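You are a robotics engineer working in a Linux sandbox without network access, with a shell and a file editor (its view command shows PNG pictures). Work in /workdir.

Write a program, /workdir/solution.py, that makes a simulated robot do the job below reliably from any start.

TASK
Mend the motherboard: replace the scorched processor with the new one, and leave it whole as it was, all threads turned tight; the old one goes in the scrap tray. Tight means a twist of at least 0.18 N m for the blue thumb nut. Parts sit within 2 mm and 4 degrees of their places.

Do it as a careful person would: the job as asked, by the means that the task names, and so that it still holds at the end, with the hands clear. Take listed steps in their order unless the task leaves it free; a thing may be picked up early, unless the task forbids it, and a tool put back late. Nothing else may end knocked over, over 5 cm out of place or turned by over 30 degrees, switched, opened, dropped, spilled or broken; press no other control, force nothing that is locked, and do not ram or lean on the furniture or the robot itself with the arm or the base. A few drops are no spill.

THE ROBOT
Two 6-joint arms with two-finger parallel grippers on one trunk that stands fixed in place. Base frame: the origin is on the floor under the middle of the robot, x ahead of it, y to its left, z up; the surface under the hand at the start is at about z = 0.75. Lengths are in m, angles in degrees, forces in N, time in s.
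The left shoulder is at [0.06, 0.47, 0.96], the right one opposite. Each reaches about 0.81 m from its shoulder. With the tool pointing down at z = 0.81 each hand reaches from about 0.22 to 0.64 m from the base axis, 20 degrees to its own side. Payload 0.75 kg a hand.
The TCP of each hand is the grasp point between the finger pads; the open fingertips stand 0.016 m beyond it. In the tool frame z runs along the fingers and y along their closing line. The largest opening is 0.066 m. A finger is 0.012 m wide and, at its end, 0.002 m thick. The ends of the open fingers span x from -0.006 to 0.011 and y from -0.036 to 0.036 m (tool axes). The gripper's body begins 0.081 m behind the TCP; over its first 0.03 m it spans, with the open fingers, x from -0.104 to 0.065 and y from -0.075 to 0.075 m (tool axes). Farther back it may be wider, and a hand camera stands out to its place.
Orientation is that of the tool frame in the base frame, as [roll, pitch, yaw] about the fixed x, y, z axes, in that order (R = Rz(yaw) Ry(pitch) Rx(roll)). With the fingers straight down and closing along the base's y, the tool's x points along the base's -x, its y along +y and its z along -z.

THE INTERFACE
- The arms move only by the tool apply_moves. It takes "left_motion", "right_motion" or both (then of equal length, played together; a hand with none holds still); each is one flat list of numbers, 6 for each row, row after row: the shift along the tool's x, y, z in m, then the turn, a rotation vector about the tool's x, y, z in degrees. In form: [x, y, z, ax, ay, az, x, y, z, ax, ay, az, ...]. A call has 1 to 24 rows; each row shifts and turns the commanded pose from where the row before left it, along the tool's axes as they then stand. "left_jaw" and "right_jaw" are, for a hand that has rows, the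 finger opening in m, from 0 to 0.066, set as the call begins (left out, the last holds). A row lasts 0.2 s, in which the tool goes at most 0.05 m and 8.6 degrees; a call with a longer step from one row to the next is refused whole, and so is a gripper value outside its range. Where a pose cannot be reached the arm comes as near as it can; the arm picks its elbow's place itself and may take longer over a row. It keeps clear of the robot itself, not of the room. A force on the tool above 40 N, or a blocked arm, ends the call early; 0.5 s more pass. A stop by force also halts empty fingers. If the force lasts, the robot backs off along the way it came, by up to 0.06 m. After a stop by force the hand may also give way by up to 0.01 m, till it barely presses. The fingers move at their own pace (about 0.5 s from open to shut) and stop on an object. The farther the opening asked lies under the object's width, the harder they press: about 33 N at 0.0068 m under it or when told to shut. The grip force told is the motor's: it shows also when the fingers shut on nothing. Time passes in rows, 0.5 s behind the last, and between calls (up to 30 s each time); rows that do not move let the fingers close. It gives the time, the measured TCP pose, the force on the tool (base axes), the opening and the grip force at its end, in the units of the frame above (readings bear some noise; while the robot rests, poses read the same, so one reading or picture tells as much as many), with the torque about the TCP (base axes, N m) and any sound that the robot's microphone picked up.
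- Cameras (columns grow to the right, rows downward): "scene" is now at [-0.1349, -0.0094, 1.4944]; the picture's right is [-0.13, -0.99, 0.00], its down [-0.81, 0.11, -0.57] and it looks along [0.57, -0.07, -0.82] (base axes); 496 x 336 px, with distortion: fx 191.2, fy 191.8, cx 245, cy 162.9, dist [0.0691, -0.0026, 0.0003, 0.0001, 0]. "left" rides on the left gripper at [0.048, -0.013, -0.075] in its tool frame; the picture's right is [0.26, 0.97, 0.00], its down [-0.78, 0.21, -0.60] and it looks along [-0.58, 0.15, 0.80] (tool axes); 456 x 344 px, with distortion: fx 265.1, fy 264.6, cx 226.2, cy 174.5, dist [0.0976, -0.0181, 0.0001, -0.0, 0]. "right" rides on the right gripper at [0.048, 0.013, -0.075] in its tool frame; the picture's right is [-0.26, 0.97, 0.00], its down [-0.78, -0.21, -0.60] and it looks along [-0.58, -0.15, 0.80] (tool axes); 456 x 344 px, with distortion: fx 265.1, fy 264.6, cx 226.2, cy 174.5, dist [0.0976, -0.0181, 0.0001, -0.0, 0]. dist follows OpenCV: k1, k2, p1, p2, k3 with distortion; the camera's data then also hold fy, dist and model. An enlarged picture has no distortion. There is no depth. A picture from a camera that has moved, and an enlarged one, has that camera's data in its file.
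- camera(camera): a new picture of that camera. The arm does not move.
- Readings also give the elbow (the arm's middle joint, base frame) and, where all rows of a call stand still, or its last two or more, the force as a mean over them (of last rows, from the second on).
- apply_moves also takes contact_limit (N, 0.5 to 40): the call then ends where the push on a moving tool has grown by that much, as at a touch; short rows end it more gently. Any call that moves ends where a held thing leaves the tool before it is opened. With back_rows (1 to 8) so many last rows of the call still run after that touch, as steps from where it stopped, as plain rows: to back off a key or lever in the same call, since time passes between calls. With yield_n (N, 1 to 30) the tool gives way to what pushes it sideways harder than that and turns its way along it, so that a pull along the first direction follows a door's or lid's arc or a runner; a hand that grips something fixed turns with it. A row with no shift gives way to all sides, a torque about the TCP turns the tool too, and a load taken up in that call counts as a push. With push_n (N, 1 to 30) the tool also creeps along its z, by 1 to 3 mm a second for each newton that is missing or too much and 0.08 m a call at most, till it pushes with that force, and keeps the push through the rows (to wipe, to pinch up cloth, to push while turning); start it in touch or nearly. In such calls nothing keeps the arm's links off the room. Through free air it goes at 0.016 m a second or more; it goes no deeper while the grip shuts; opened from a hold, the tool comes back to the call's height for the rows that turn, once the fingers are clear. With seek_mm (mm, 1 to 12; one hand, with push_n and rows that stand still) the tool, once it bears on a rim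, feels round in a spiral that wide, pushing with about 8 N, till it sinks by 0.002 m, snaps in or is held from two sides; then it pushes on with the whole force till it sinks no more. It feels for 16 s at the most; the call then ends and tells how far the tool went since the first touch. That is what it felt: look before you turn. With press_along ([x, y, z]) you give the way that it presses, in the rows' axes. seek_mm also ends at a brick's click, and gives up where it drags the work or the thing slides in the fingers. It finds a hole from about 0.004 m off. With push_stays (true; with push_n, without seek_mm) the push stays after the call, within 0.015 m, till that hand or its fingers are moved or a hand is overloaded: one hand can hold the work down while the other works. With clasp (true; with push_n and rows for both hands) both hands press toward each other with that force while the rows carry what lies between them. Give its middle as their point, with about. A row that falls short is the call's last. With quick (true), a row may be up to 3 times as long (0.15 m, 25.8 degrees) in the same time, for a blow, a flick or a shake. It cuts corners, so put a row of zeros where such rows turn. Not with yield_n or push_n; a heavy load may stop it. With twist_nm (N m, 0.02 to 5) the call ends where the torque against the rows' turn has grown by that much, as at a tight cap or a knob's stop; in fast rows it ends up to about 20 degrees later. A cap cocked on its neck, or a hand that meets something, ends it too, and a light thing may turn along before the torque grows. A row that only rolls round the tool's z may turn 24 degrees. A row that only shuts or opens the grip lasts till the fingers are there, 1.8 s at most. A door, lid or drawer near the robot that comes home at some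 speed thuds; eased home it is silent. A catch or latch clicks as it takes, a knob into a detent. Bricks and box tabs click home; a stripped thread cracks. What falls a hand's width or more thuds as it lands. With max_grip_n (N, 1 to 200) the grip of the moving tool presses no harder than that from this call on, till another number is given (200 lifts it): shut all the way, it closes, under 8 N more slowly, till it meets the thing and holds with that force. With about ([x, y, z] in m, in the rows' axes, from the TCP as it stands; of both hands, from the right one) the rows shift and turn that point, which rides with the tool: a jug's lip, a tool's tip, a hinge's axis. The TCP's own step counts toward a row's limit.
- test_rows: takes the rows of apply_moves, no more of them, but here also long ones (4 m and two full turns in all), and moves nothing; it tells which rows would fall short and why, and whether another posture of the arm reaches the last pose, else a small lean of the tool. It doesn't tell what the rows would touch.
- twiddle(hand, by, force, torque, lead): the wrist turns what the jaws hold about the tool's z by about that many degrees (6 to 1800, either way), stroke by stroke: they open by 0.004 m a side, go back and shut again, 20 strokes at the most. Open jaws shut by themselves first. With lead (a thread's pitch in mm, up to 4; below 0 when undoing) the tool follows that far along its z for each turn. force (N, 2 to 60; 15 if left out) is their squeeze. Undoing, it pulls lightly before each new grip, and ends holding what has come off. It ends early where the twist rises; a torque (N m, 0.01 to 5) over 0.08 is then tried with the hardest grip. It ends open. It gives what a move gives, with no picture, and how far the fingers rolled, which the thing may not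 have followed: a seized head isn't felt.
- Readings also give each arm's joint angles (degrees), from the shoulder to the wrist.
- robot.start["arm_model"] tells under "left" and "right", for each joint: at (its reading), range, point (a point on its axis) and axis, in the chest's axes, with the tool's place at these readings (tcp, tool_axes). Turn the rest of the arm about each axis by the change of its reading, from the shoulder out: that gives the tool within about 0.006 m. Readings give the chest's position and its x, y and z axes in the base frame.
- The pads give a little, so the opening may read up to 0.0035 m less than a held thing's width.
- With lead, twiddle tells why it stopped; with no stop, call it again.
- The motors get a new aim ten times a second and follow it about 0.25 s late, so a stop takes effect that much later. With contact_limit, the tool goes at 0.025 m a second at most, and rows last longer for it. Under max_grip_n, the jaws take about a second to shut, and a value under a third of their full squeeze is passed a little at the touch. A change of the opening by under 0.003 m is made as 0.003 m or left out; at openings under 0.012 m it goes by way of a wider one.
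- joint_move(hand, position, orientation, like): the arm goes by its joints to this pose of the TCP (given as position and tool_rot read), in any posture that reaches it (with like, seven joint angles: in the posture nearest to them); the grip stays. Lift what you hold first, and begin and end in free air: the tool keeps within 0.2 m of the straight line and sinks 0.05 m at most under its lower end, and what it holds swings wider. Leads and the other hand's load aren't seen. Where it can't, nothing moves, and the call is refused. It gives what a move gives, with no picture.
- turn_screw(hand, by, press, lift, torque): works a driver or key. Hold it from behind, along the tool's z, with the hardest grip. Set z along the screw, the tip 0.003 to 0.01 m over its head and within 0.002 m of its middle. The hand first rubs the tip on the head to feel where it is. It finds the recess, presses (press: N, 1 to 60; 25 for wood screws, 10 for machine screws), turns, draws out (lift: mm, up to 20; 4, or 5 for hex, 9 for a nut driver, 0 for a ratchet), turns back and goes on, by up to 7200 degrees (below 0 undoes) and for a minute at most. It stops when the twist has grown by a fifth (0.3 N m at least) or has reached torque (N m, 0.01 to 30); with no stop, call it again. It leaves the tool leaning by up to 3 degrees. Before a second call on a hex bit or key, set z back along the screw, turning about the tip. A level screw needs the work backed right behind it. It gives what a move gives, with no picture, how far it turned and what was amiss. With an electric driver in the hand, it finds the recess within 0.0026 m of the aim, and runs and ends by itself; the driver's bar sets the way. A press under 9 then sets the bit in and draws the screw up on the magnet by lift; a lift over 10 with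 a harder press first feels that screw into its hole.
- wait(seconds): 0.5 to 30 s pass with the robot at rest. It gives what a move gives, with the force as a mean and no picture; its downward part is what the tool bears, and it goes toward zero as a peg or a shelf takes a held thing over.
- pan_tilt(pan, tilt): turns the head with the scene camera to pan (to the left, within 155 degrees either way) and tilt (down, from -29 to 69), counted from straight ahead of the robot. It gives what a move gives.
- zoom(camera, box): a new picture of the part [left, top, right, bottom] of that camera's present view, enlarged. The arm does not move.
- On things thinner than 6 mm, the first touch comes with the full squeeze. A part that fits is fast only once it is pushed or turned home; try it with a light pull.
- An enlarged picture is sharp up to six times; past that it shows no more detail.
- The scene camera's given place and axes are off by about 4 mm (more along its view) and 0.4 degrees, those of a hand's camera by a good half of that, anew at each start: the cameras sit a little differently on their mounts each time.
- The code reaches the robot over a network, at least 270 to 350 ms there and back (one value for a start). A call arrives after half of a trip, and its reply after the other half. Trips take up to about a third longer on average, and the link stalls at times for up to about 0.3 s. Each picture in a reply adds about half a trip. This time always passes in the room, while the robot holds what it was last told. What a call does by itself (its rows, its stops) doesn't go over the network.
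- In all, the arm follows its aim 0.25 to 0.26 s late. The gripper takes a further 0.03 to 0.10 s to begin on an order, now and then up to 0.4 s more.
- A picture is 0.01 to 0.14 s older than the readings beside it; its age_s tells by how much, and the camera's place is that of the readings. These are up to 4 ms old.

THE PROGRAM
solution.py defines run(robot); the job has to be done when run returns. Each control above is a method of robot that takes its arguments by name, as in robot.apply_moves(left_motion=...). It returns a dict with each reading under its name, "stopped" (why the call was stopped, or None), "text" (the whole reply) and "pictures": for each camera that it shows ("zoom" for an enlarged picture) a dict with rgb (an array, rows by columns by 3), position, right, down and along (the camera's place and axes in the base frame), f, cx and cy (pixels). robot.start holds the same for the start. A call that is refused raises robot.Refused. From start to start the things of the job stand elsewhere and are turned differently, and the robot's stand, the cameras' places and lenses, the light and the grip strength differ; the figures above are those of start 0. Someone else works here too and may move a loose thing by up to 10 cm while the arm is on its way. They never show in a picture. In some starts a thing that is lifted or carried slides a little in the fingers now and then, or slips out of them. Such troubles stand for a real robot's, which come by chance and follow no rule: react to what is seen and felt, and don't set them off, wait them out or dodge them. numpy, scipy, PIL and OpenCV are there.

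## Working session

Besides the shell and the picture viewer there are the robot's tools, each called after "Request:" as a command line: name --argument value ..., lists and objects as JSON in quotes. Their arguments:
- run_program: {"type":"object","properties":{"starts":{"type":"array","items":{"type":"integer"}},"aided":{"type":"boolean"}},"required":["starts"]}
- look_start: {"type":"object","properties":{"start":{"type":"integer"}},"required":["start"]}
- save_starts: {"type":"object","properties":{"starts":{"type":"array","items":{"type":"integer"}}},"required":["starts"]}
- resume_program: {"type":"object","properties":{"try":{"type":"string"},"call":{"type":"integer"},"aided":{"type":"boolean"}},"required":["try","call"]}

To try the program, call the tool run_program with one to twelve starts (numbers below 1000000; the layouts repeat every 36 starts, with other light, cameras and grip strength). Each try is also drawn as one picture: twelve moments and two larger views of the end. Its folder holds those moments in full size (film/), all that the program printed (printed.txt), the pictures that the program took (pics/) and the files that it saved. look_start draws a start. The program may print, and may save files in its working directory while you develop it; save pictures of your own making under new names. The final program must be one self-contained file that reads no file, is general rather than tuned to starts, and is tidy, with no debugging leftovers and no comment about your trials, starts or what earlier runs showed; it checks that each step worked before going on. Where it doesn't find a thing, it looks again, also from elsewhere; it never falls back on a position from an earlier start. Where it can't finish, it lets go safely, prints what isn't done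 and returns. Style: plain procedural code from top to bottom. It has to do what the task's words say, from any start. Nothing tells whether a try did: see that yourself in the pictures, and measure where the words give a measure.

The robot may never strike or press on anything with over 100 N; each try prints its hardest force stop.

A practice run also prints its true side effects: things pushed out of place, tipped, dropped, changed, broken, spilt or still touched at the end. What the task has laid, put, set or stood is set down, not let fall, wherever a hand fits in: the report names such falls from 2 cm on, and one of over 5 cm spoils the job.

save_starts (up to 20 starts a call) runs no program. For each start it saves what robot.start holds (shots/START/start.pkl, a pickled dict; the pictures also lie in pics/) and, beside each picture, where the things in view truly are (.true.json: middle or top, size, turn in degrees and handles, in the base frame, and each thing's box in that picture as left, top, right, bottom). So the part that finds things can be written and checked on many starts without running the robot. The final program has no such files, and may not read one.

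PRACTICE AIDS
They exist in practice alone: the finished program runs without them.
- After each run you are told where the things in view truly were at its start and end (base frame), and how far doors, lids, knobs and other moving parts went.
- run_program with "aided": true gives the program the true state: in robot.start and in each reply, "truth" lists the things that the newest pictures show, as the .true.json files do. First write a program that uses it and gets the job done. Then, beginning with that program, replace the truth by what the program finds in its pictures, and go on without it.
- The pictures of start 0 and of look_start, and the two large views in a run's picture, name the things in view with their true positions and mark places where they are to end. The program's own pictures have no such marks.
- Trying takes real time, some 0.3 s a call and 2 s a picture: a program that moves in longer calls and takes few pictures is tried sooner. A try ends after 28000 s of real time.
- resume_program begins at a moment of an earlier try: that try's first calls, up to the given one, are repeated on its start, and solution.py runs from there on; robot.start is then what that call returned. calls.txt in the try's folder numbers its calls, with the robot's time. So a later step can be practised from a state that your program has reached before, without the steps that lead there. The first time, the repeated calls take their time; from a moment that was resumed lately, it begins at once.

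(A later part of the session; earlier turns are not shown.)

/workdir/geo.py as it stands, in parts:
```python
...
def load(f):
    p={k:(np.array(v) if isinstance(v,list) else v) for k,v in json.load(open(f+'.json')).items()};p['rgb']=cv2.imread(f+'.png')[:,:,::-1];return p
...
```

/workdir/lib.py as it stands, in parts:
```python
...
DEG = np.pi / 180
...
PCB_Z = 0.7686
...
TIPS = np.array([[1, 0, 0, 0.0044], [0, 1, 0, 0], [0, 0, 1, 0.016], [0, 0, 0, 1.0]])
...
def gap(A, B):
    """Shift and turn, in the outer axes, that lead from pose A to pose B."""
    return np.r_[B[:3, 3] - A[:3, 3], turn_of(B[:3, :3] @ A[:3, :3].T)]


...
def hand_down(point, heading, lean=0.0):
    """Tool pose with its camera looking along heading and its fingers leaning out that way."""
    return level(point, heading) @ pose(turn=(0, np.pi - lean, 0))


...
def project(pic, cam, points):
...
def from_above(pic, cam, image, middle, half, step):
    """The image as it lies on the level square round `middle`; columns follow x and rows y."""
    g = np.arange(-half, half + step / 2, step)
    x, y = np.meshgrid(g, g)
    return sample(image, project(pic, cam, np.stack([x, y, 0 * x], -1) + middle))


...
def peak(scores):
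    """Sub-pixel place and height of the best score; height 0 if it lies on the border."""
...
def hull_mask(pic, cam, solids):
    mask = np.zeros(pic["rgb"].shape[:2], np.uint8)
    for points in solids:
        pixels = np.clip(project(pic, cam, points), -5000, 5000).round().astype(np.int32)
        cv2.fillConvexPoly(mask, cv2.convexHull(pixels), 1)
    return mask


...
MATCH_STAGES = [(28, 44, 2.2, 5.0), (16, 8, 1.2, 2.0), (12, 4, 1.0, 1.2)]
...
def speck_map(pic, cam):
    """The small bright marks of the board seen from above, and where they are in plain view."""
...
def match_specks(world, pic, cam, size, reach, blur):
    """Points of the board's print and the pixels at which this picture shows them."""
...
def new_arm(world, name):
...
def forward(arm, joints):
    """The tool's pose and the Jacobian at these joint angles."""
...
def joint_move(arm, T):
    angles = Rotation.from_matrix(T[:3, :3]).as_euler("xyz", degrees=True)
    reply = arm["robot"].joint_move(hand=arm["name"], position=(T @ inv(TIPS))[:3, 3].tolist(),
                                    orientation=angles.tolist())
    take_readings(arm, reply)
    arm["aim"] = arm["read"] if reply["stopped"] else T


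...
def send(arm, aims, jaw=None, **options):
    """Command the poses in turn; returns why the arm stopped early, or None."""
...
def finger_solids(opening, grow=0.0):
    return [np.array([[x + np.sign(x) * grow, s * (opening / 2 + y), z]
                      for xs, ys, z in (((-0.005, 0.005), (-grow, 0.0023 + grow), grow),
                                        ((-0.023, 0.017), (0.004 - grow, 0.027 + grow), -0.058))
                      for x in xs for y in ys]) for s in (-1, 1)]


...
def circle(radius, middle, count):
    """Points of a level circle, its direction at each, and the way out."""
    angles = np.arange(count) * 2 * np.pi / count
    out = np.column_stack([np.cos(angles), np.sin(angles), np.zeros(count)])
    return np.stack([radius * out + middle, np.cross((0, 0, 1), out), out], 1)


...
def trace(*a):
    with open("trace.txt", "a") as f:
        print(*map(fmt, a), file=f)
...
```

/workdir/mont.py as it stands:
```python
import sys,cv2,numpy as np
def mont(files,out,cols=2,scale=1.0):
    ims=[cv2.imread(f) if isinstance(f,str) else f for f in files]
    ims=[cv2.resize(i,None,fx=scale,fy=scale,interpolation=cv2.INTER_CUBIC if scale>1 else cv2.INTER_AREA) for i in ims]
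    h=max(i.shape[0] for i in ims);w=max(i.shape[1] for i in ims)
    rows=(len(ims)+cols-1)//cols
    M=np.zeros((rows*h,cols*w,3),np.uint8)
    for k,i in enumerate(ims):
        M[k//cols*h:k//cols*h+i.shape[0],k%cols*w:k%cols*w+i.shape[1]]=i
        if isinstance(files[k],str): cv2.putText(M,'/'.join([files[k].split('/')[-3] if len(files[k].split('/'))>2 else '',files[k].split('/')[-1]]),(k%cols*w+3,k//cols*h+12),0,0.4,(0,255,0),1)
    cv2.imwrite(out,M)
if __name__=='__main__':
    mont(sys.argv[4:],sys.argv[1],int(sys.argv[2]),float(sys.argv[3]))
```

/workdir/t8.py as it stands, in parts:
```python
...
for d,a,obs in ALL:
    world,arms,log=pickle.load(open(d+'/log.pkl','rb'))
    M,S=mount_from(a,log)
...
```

View /workdir/pics/m1.png

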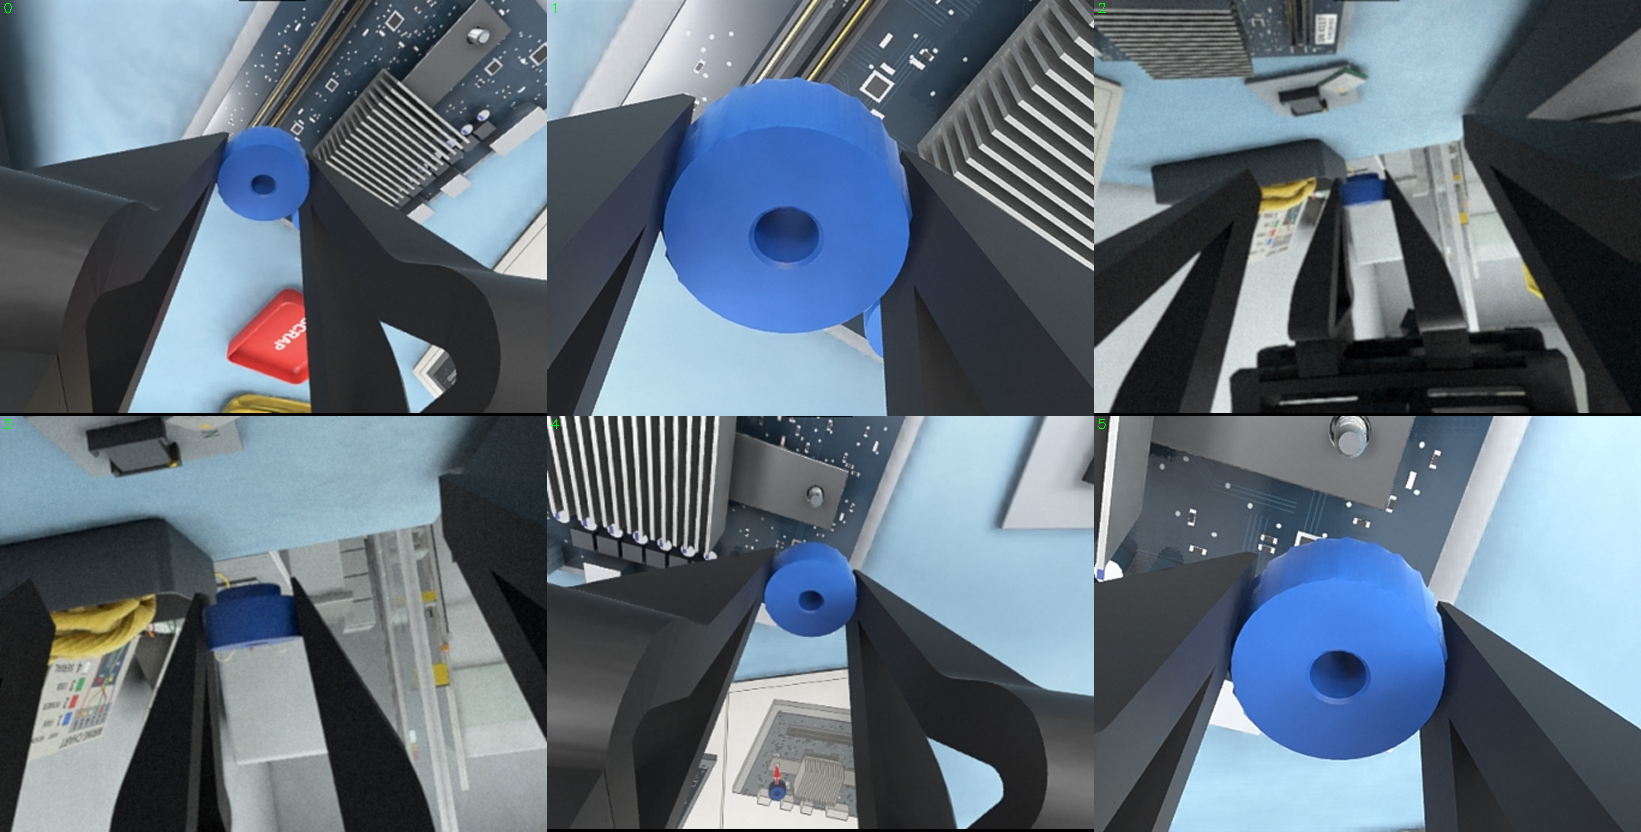

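```bash
cd /workdir && cat > t10.py <<'EOF'
from lib import *
import lib,vw,mont,sys
w=pickle.load(open('runs/012_start33/state.pkl','rb'));B=w['board']
out=[np.uint8(np.clip(w['specks'][0]*3,0,255))[80:440,60:460]]
for d,n in [('013_start33',4),('012_start33',6),('012_start33',7),('012_start33',8),('012_start33',22)]:
    v=pickle.load(open(f'runs/{d}/views/{n:03d}.pkl','rb'))
    cam=inv(B)@v['cam']
    for size,reach,blur,tol in MATCH_STAGES:
        p,u=match_specks(w,v['pic'],cam,size,reach,blur)
        e=u-project(v['pic'],cam,p)
        print(d,n,size,len(p),np.median(e,0),(norm(e-np.median(e,0),axis=1)<tol).sum(),p.std(0)*1e3)
    out.append(np.uint8(np.clip(speck_map(v['pic'],cam)[0]*2,0,255))[80:440,60:460])
mont.mont([cv2.cvtColor(o,cv2.COLOR_GRAY2BGR) for o in out],'pics/m1.png',3,1.3)
EOF
python3 t10.py
```

```text
013_start33 4 28 8 [ 1.33 -7.92] 4 [ 8.   33.66  0.  ]
013_start33 4 16 21 [ 0.92 -7.73] 21 [13.25  3.81  0.  ]
013_start33 4 12 0 [nan nan] 0 [nan nan nan]
012_start33 6 28 9 [ 1.32 -1.81] 7 [ 7.53 15.8   0.  ]
012_start33 6 16 35 [ 1.27 -1.95] 22 [21.66 16.09  0.  ]
012_start33 6 12 22 [ 1.4  -1.73] 10 [22.84 24.03  0.  ]
012_start33 7 28 6 [-8.08 -7.88] 0 [7.47 9.   0.  ]
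012_start33 7 16 15 [1.24 0.14] 14 [ 2.32 47.98  0.  ]
012_start33 7 12 35 [1.29 0.01] 30 [14.09 47.9   0.  ]
012_start33 8 28 8 [ 3.08 -0.02] 5 [ 7.64 15.    0.  ]
012_start33 8 16 28 [0.31 0.29] 9 [20.77 16.95  0.  ]
012_start33 8 12 25 [ 0.75 -0.79] 19 [19.16 19.8   0.  ]
012_start33 22 28 9 [ 0.05 -1.08] 7 [ 7.53 15.8   0.  ]
012_start33 22 16 35 [-0.11 -1.11] 23 [21.15 16.09  0.  ]
012_start33 22 12 49 [ 0.07 -1.4 ] 46 [35.19 16.84  0.  ]
numpy/_core/fromnumeric.py:3860: RuntimeWarning: Mean of empty slice.
  return _methods._mean(a, axis=axis, dtype=dtype,
numpy/_core/_methods.py:136: RuntimeWarning: invalid value encountered in divide
  ret = um.true_divide(
numpy/_core/_methods.py:222: RuntimeWarning: Degrees of freedom <= 0 for slice
  ret = _var(a, axis=axis, dtype=dtype, out=out, ddof=ddof,
numpy/_core/_methods.py:180: RuntimeWarning: invalid value encountered in divide
  arrmean = um.true_divide(arrmean, div, out=arrmean,
numpy/_core/_methods.py:211: RuntimeWarning: invalid value encountered in divide
  ret = um.true_divide(
```

View /workdir/pics/m1.png

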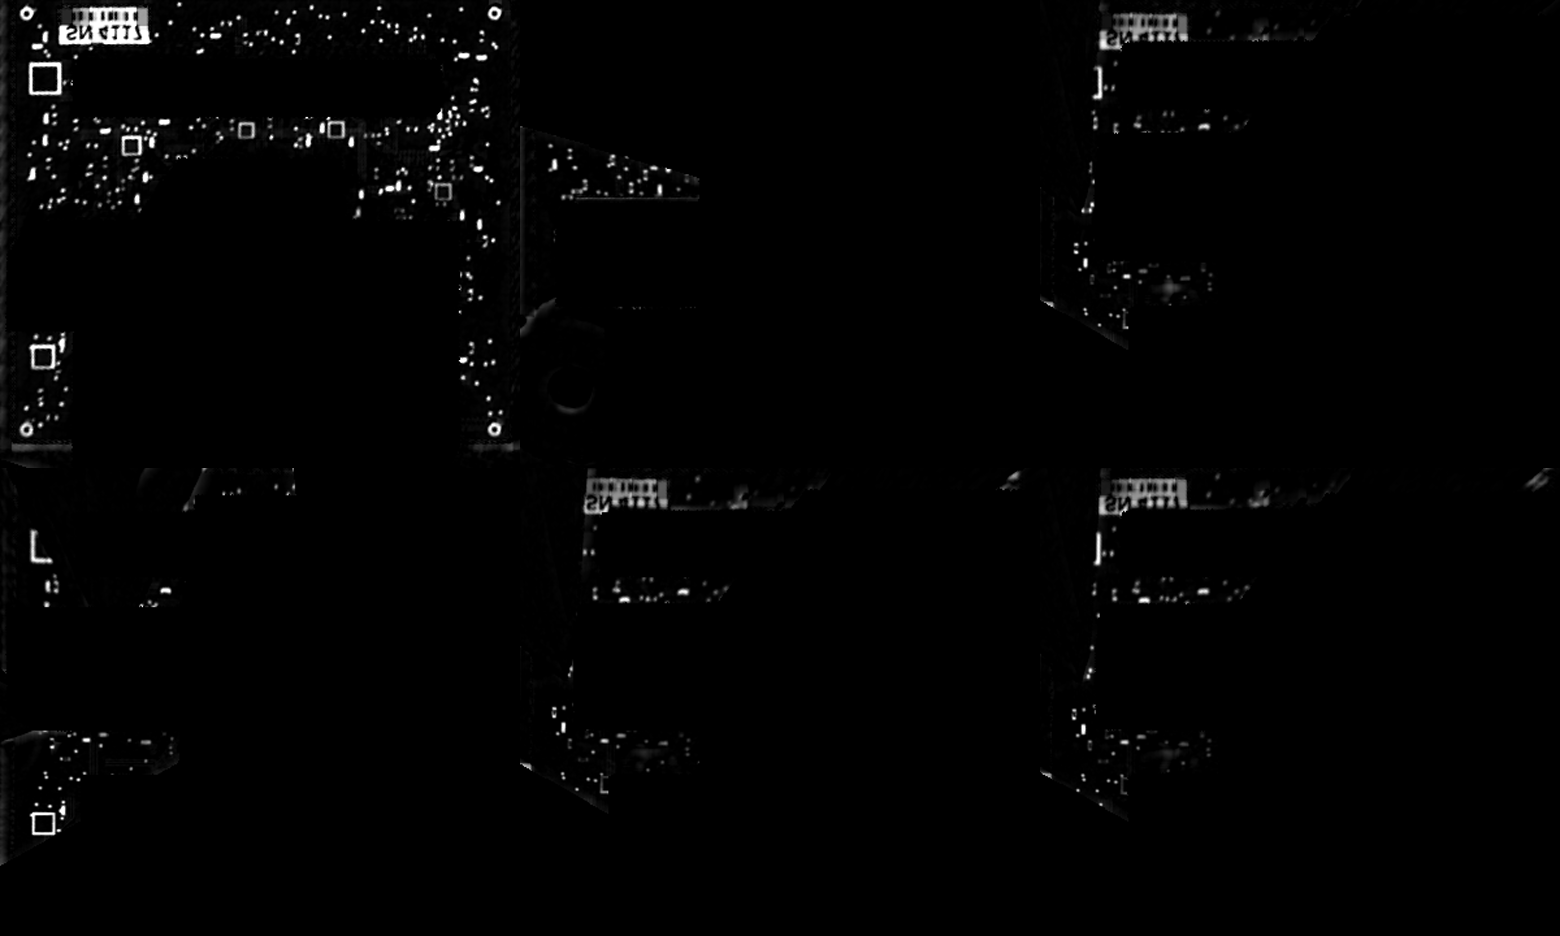

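```bash
cd /workdir && cat > t11.py <<'EOF'
from lib import *
import mont
ALL=pickle.load(open('obs.pkl','rb'))
logs={}
def mosaic(z,sel=None):
    ims=[]
    for d,a,obs in ALL:
        if sel and sel not in d: continue
        if d not in logs: logs[d]=pickle.load(open(d+'/log.pkl','rb'))
        w,arms,log=logs[d]
        for read,q,sp,cam,k in obs:
            p=log[k][3];c=inv(w['board'])@cam
            hid=hull_mask(p,inv(read@TIPS)@sp,finger_solids(0.066,0.006))
            L=from_above(p,c,np.dstack([np.float32(p['rgb']),np.float32(1-hid)]),(0,0,z),0.105,0.00025)
            L[L[...,3]<.99]=np.nan;ims.append(L[...,:3])
    im=np.uint8(np.nan_to_num(np.nanmedian(ims,0)))[::-1,:,::-1].copy()
    for t in range(-100,101,20):
        u=int((t+105)*4);cv2.line(im,(u,0),(u,8),(0,0,255));cv2.putText(im,str(t),(u,20),0,.4,(0,0,255));cv2.line(im,(0,840-u),(8,840-u),(0,0,255));cv2.putText(im,str(t),(10,840-u),0,.4,(0,0,255))
        for s in range(-100,101,20): cv2.circle(im,(u,int((s+105)*4)),1,(0,0,255),-1)
    return im
mont.mont([mosaic(PCB_Z),mosaic(0.778)],'pics/m1.png',2,1)
mont.mont([mosaic(0.786),mosaic(0.814)],'pics/m2.png',2,1)
EOF
python3 t11.py 2>/dev/null
```

```text
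bash:  2466 Killed                     python3 t11.py 2> /dev/null
```

View /workdir/pics/m1.png

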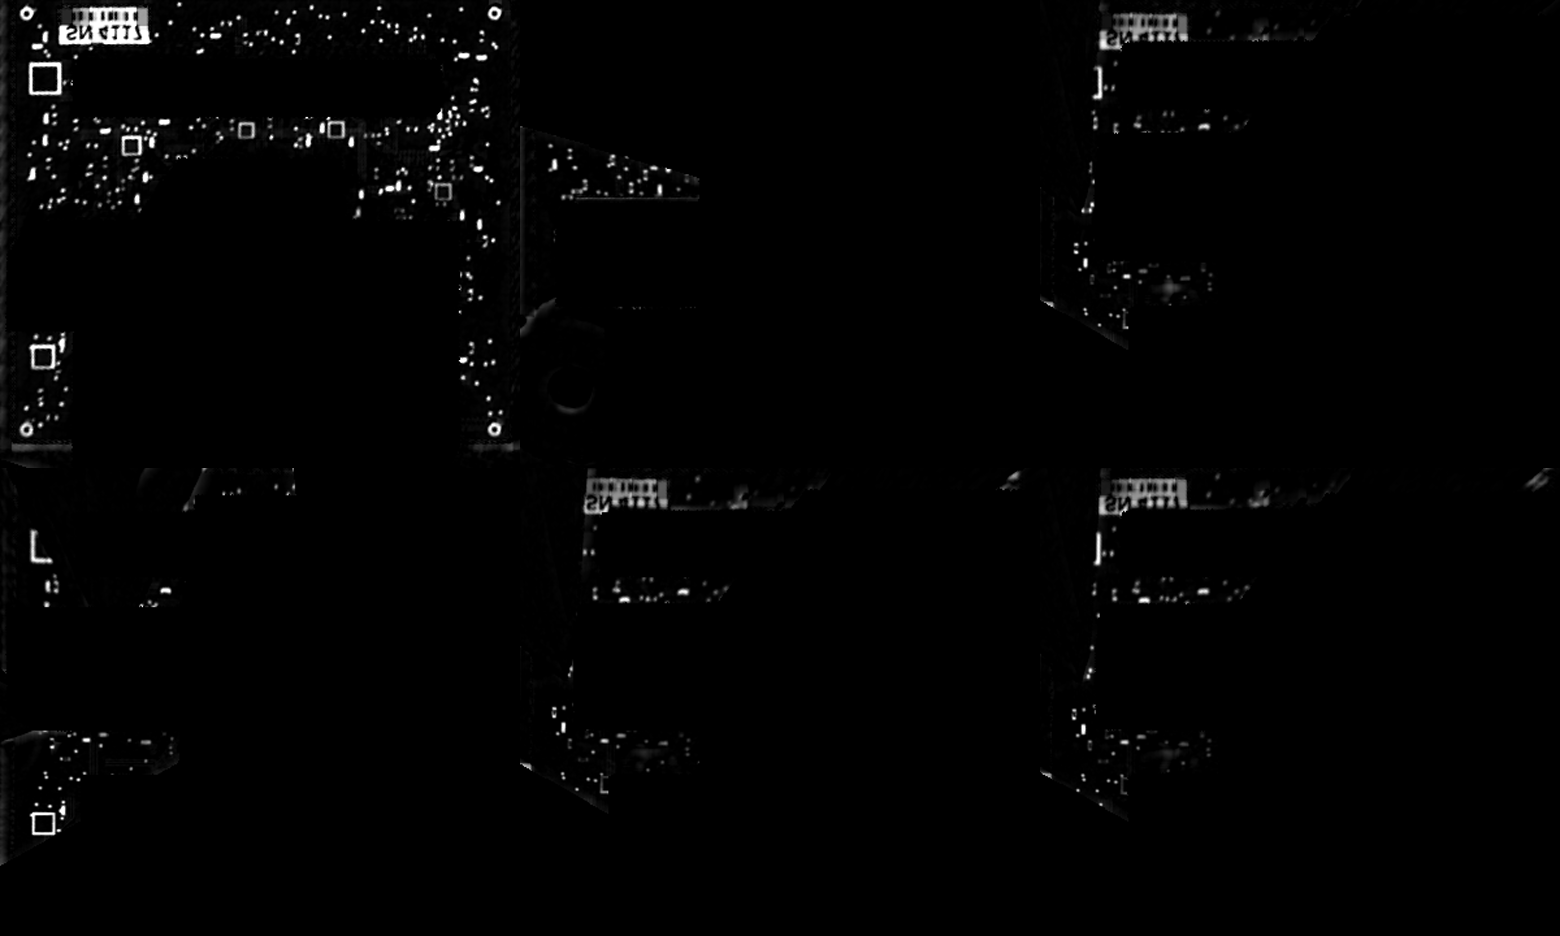

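View /workdir/pics/m2.png

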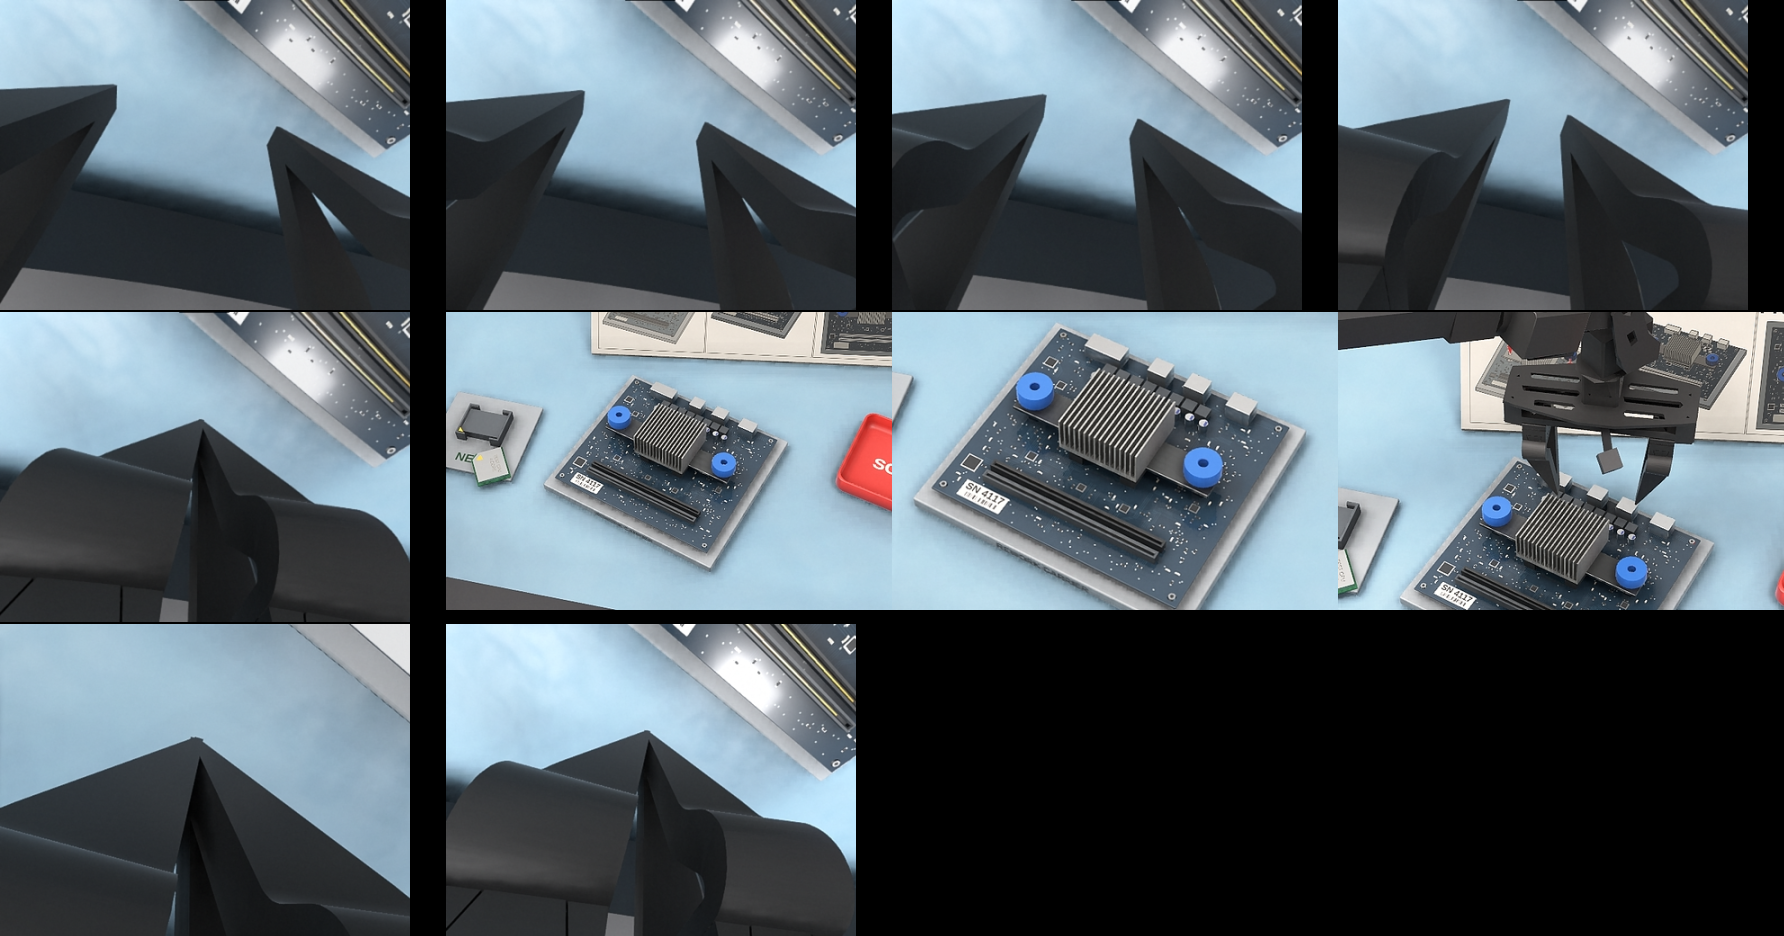

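```bash
cd /workdir && free -m | head -2; nproc; python3 - <<'EOF'
s=open('t11.py').read()
s=s.replace("ims=[]","S=0").replace("L[L[...,3]<.99]=np.nan;ims.append(L[...,:3])","S=S+L*(L[...,3:]>.99)").replace("np.nan_to_num(np.nanmedian(ims,0))","np.clip(1.3*S[...,:3]/(S[...,3:]+1e-6),0,255)")
open('t11.py','w').write(s)
EOF
python3 t11.py && echo ok
```

```text
               total        used        free      shared  buff/cache   available
Mem:            3984         252        3822          13          66        3732
2
ok
```

View /workdir/pics/m1.png

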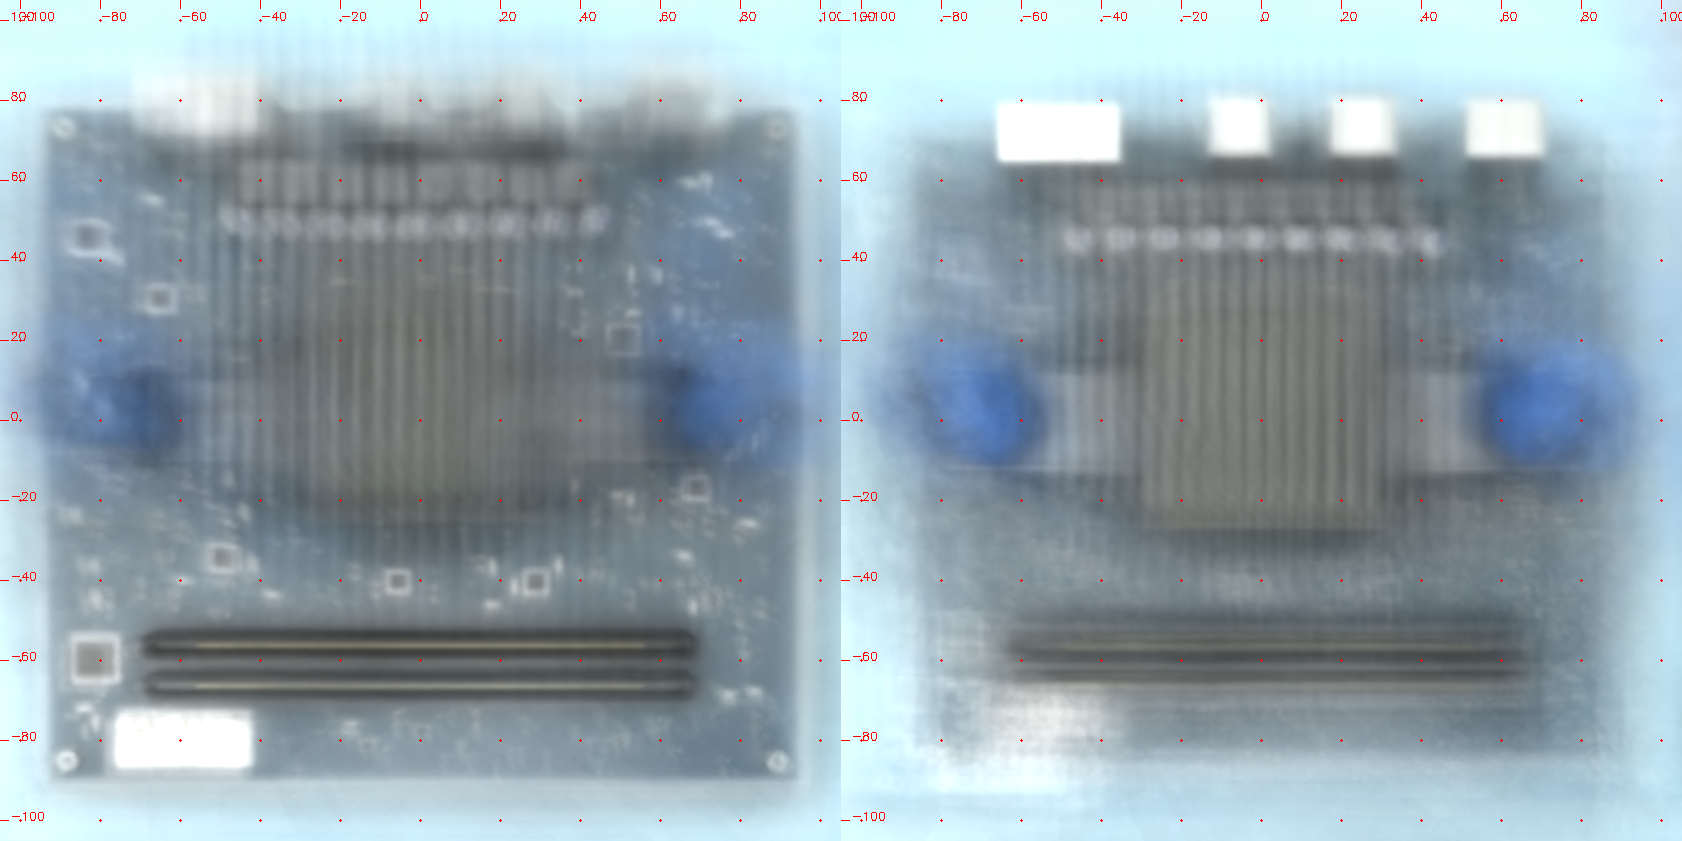

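View /workdir/pics/m2.png

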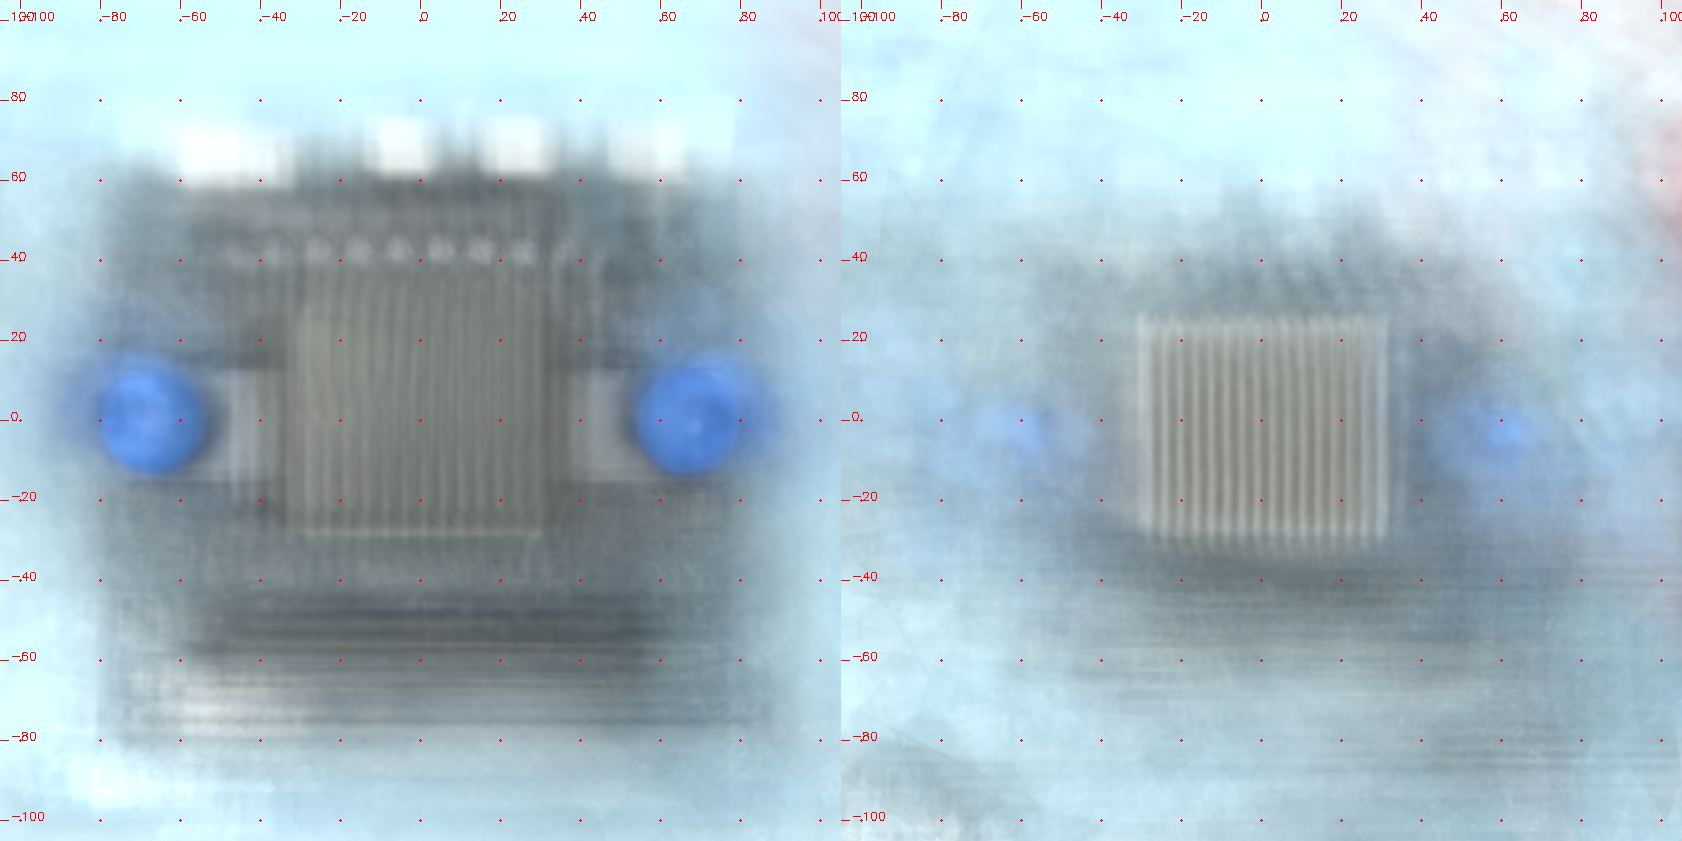

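```bash
cd /workdir && cat > t12.py <<'EOF'
from lib import *
import glob
W=[pickle.load(open(d+'/log.pkl','rb'))[0] for d in sorted(glob.glob('runs/008_*'))]+[pickle.load(open('runs/009_start33/state.pkl','rb'))]
ref=pickle.load(open('runs/012_start33/state.pkl','rb'))['specks'][0]
spots=[(-90,-85),(90,-85),(-90,75),(90,75),(-82,-60),(-75,-30),(-5,-40),(29,-40),(70,-20),(-83,46),(85,10)]
print(spots)
for w in W:
    m=w['specks'][0];o=[]
    for x,y in spots:
        j,i=260+2*x,260+2*y
        p,s=peak(cv2.matchTemplate(m[i-22:i+23,j-22:j+23],ref[i-14:i+15,j-14:j+15],cv2.TM_CCOEFF_NORMED))
        o.append('%4.1f,%4.1f'%tuple((p-8)/2) if s>.6 else '    -    ')
    print(' | '.join(o))
EOF
python3 t12.py; ls -la obs.pkl runs/008_start0/log.pkl src/
```

```text
[(-90, -85), (90, -85), (-90, 75), (90, 75), (-82, -60), (-75, -30), (-5, -40), (29, -40), (70, -20), (-83, 46), (85, 10)]
-0.3,-0.1 | -0.1, 0.1 | -0.2, 0.1 |  0.1, 0.4 | -0.7,-0.1 | -1.0,-0.0 | -0.7, 0.1 | -0.5, 0.2 | -0.6, 0.1 | -0.7, 0.0 |     -    
-0.1,-0.0 | -0.1, 0.1 | -0.2,-0.0 | -0.2, 0.1 | -0.5,-0.1 | -0.7,-0.1 | -0.6, 0.3 | -0.4, 0.3 | -0.5,-0.0 | -0.5,-0.0 |     -    
-0.0,-0.0 | -0.0, 0.0 | -0.1,-0.1 | -0.1, 0.0 | -0.2,-0.1 | -0.4,-0.1 | -0.3, 0.1 | -0.2, 0.1 | -0.3, 0.0 | -0.2,-0.0 |     -    
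-0.0,-0.0 | -0.1, 0.0 | -0.1,-0.1 | -0.1,-0.0 | -0.2,-0.1 | -0.4,-0.1 | -0.3, 0.2 | -0.2, 0.1 | -0.4,-0.0 | -0.2, 0.2 |     -    
-0.1,-0.1 | -0.1, 0.1 | -0.1,-0.1 | -0.2, 0.1 | -0.6,-0.1 | -0.9,-0.1 | -0.7, 0.0 | -0.5, 0.1 | -0.6,-0.0 | -0.6,-0.1 |     -    
-0.1,-0.0 | -0.1, 0.0 | -0.0,-0.1 | -0.1, 0.0 | -0.3,-0.1 | -0.4,-0.1 | -0.3,-0.0 | -0.2, 0.1 | -0.4, 0.0 | -0.3,-0.1 |     -    
-0.0,-0.0 |  0.0, 0.0 |  0.0,-0.1 | -0.0, 0.0 | -0.0,-0.0 | -0.0,-0.0 | -0.0,-0.0 |  0.0,-0.0 |  0.0, 0.0 | -0.0,-0.1 |  0.0, 0.0
-rw-r--r-- 1 agent agent   133807 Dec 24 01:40 obs.pkl
-rw-r--r-- 1 agent agent 16097898 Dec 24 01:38 runs/008_start0/log.pkl

src/:
total 40
drwxr-xr-x 2 agent agent 4096 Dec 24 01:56 .
drwxr-xr-x 8 agent agent 4096 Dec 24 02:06 ..
-rw-r--r-- 1 agent agent 7921 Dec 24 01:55 a_base.py
-rw-r--r-- 1 agent agent 7218 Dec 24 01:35 b_board.py
-rw-r--r-- 1 agent agent 7451 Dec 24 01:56 c_arm.py
-rw-r--r-- 1 agent agent 2093 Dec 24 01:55 d_things.py
-rw-r--r-- 1 agent agent 2271 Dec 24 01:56 z_dev.py
```

```bash
cd /workdir && cat > solution.py <<'EOF'
import sys;sys.path.insert(0,'/workdir')
from lib import *
def ik(a,T,q):
    for _ in range(8):
        F,J=forward(a,q);q=q+np.linalg.solve(J,gap(F,T))
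    return q
def run(robot):
    world=dict(robot=robot)
    a=new_arm(world,'left')
    robot.joint_move(hand='right',position=[0.25,-0.55,1.05],orientation=[180,0,180])
    rng=np.random.default_rng(1);log=[]
    for r in(0.5,0.585):
        b=-1.1;T=hand_down(a['pivots'][1]*[1,1,0]+[r*np.cos(b),r*np.sin(b),.88],b)
        joint_move(a,T)
        q0=ik(a,a['aim'],a['joints']);d=np.zeros(6)
        trace(gap(forward(a,a['joints'])[0],a['read']))
        for k in range(90):
            if k%6==0: v=rng.normal(size=6)*np.array([.2,.5,.5,.3,.3,.4])*DEG*rng.choice([.3,1,1.5])-d*.12
            d=d+v*(k%6!=5)
            send(a,[forward(a,q0+d)[0]]*2)
            log.append((r,q0+d,a['joints'],ik(a,a['read'],a['joints']),a['reply']['left_ft_force']+a['reply']['left_ft_torque'],forward(a,a['joints'])[1]))
    pickle.dump(log,open('log.pkl','wb'))
EOF
```

```text
(no output)
```

Request:
run_program --starts '[33,12]' --aided true

```text
start 33: the program ran to its end; ended at 224 s after 183 calls; force stops 0; side effects: none; picture: runs/014_start33/film.png
truly, at the start (base frame, m): returned motherboard middle [0.399, 0.124, 0.772], turned -108.0 degrees; new processor middle [0.356, 0.32, 0.759], turned -148.0 degrees; heat sink middle [0.404, 0.122, 0.797], turned -108.0 degrees; blue thumb nut middle [0.425, 0.185, 0.794], turned -108.0 degrees; blue thumb nut middle [0.384, 0.06, 0.794], turned -108.0 degrees; scrap tray top [0.443, -0.138, 0.754], turned -106.0 degrees; scrap tray middle [0.443, -0.138, 0.761], turned -106.0 degrees; processor holder middle [0.399, 0.344, 0.76], turned -92.0 degrees; processor change leaflet middle [0.678, 0.062, 0.883], turned -82.0 degrees
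truly, at the end (base frame, m): returned motherboard middle [0.399, 0.124, 0.772], turned -108.0 degrees; heat sink middle [0.404, 0.122, 0.797], turned -108.0 degrees; blue thumb nut middle [0.425, 0.185, 0.794], turned -108.0 degrees; blue thumb nut middle [0.384, 0.06, 0.794], turned -108.0 degrees; scrap tray top [0.443, -0.138, 0.754], turned -106.0 degrees; scrap tray middle [0.443, -0.138, 0.761], turned -106.0 degrees; processor change leaflet middle [0.678, 0.062, 0.883], turned -82.0 degrees; processor holder middle [0.399, 0.344, 0.76], turned -92.0 degrees; folded yellow t-shirt middle [0.577, -0.426, 0.779], turned -89.0 degrees

start 12: the program ran to its end; ended at 237 s after 183 calls; force stops 0; side effects: none; picture: runs/014_start12/film.png
truly, at the start (base frame, m): returned motherboard middle [0.424, 0.023, 0.772], turned -64.0 degrees; new processor middle [0.413, 0.195, 0.759], turned 100.0 degrees; heat sink middle [0.428, 0.025, 0.797], turned -64.0 degrees; blue thumb nut middle [0.4, 0.085, 0.794], turned -64.0 degrees; blue thumb nut middle [0.457, -0.034, 0.794], turned -64.0 degrees; scrap tray top [0.485, -0.212, 0.754], turned -72.0 degrees; scrap tray middle [0.485, -0.212, 0.761], turned -72.0 degrees; processor holder middle [0.405, 0.247, 0.76], turned -83.0 degrees; processor change leaflet middle [0.703, 0.002, 0.883], turned -96.0 degrees
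truly, at the end (base frame, m): returned motherboard middle [0.424, 0.023, 0.772], turned -64.0 degrees; new processor middle [0.413, 0.195, 0.759], turned 100.0 degrees; heat sink middle [0.428, 0.025, 0.797], turned -64.0 degrees; blue thumb nut middle [0.4, 0.085, 0.794], turned -64.0 degrees; scrap tray top [0.485, -0.212, 0.754], turned -72.0 degrees; scrap tray middle [0.485, -0.212, 0.761], turned -72.0 degrees; processor holder middle [0.405, 0.247, 0.76], turned -83.0 degrees; processor change leaflet middle [0.703, 0.002, 0.883], turned -96.0 degrees
```

```bash
cd /workdir && cat runs/014*/trace.txt; cat > plot.py <<'EOF'
import cv2,numpy as np
COL=[(255,0,0),(0,0,255),(0,150,0),(0,150,200),(150,0,150)]
def plot(series,title='',w=420,h=190,x=None,dots=False):
    im=np.full((h,w,3),255,np.uint8);lo=min(np.min(s) for s in series);hi=max(np.max(s) for s in series)+1e-9
    for s,c in zip(series,COL):
        xs=np.arange(len(s)) if x is None else np.array(x);xs=(xs-xs.min())/(np.ptp(xs)+1e-12)
        p=np.int32(np.c_[xs*(w-10)+5,h-5-(np.array(s)-lo)/(hi-lo)*(h-22)])
        if not dots: cv2.polylines(im,[p],False,c,1,cv2.LINE_AA)
        for q in p: cv2.circle(im,tuple(map(int,q)),1,c,-1)
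    cv2.putText(im,'%s [%.2f %.2f]'%(title,lo,hi),(3,12),0,.4,(0,0,0));cv2.rectangle(im,(0,0),(w-1,h-1),(0,0,0));return im
EOF
cat > t13.py <<'EOF'
from lib import *
from plot import plot
import mont,glob
L=[]
for d in sorted(glob.glob('runs/014*')):
    log=pickle.load(open(d+'/log.pkl','rb'));L+=[log[:90],log[90:]]
out=[]
for j in range(6):
    for l in L:
        c=np.array([x[1][j] for x in l])/DEG;q=np.array([x[3][j] for x in l])/DEG
        out.append(plot([c,q],'j%d'%j,h=160))
mont.mont(out,'pics/m1.png',4,1)
EOF
python3 t13.py
```

```text
[0.3 -0.1 0.4|-0.1 -0.0 -0.1]
[-0.5 -0.4 0.2|0.0 0.0 -0.0]
[0.4 -0.1 0.1|-0.0 -0.0 -0.0]
[0.4 -0.0 -0.1|0.0 0.0 -0.0]
```

View /workdir/pics/m1.png

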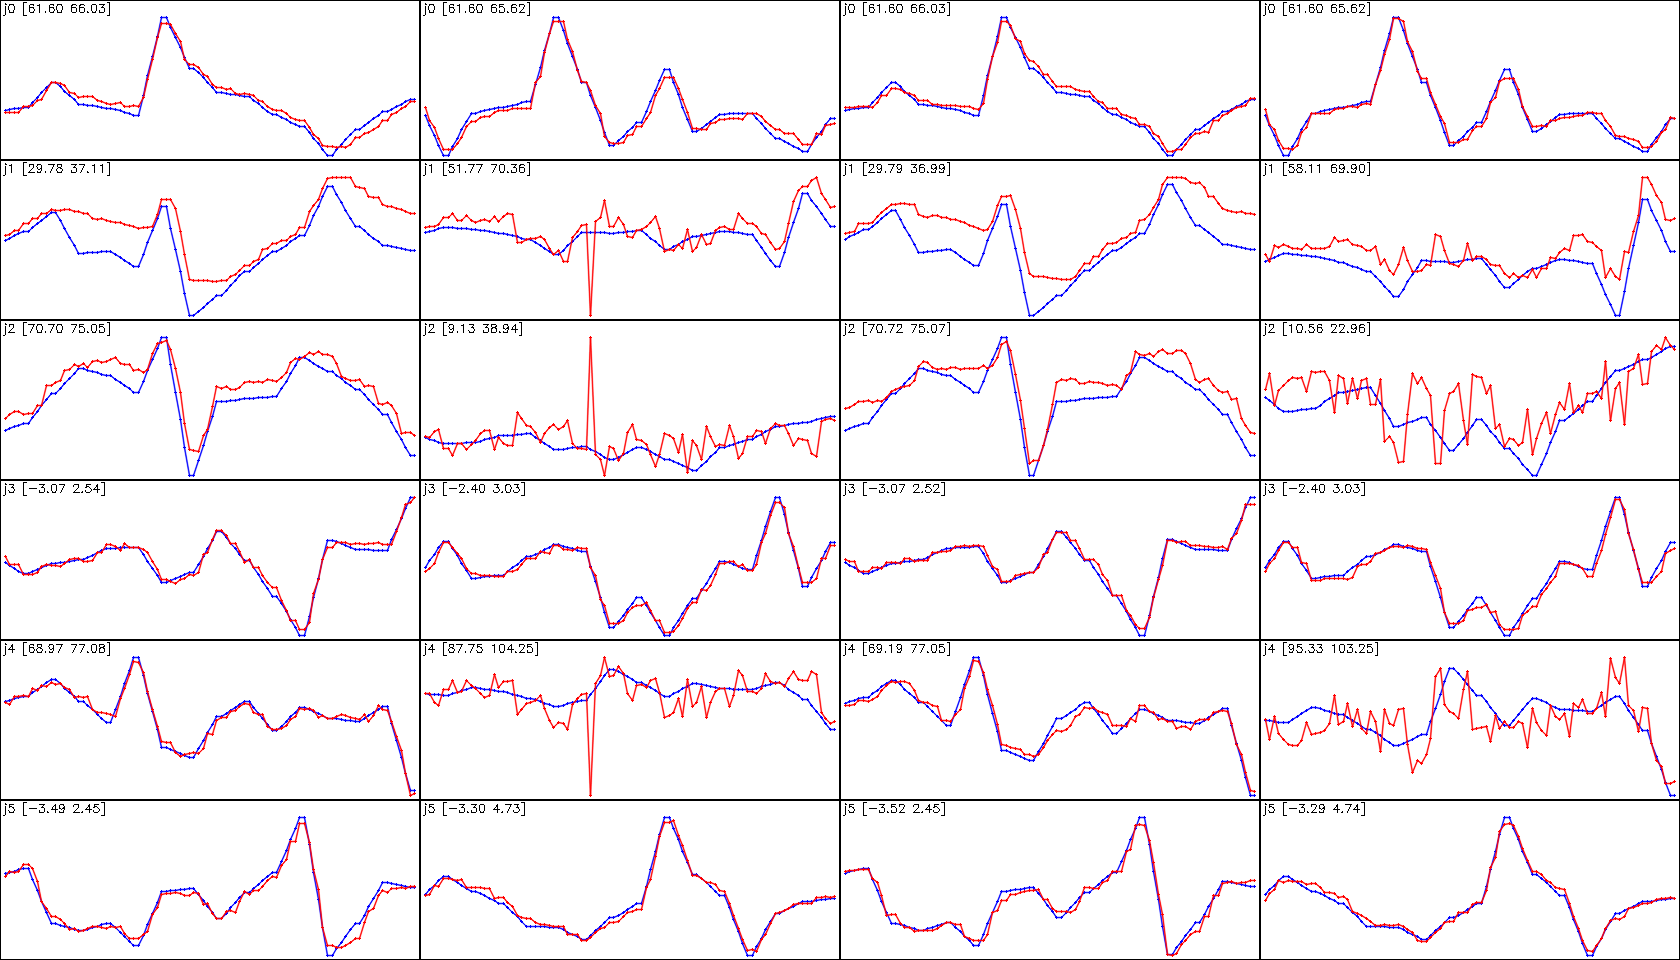

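```bash
cd /workdir && cat > t13.py <<'EOF'
from lib import *
from plot import plot
import mont,glob
L=[]
for d in sorted(glob.glob('runs/014*')):
    log=pickle.load(open(d+'/log.pkl','rb'));L+=[log[:90],log[90:]]
out=[]
for l in L:
    g=np.array([x[5]@(x[3]-x[2]) for x in l])*([1e3]*3+[1/DEG]*3);print(g.mean(0),g.std(0))
for j in range(6):
    for l in L:
        c=np.array([x[1][j] for x in l])/DEG;q=np.array([x[2][j] for x in l])/DEG
        out.append(plot([c,q],'j%d'%j,h=160))
mont.mont(out,'pics/m1.png',4,1)
EOF
python3 t13.py
```

```text
[ 0.19 -0.06  0.12  0.01 -0.01  0.02] [0.28 0.22 0.3  0.05 0.04 0.05]
[ 0.16 -0.08  0.11 -0.01 -0.01  0.01] [0.35 0.33 0.35 0.05 0.04 0.05]
[ 0.07 -0.08 -0.1   0.01  0.01  0.01] [0.26 0.27 0.32 0.05 0.04 0.05]
[-0.01 -0.08 -0.17  0.01  0.    0.01] [0.31 0.22 0.37 0.06 0.05 0.05]
```

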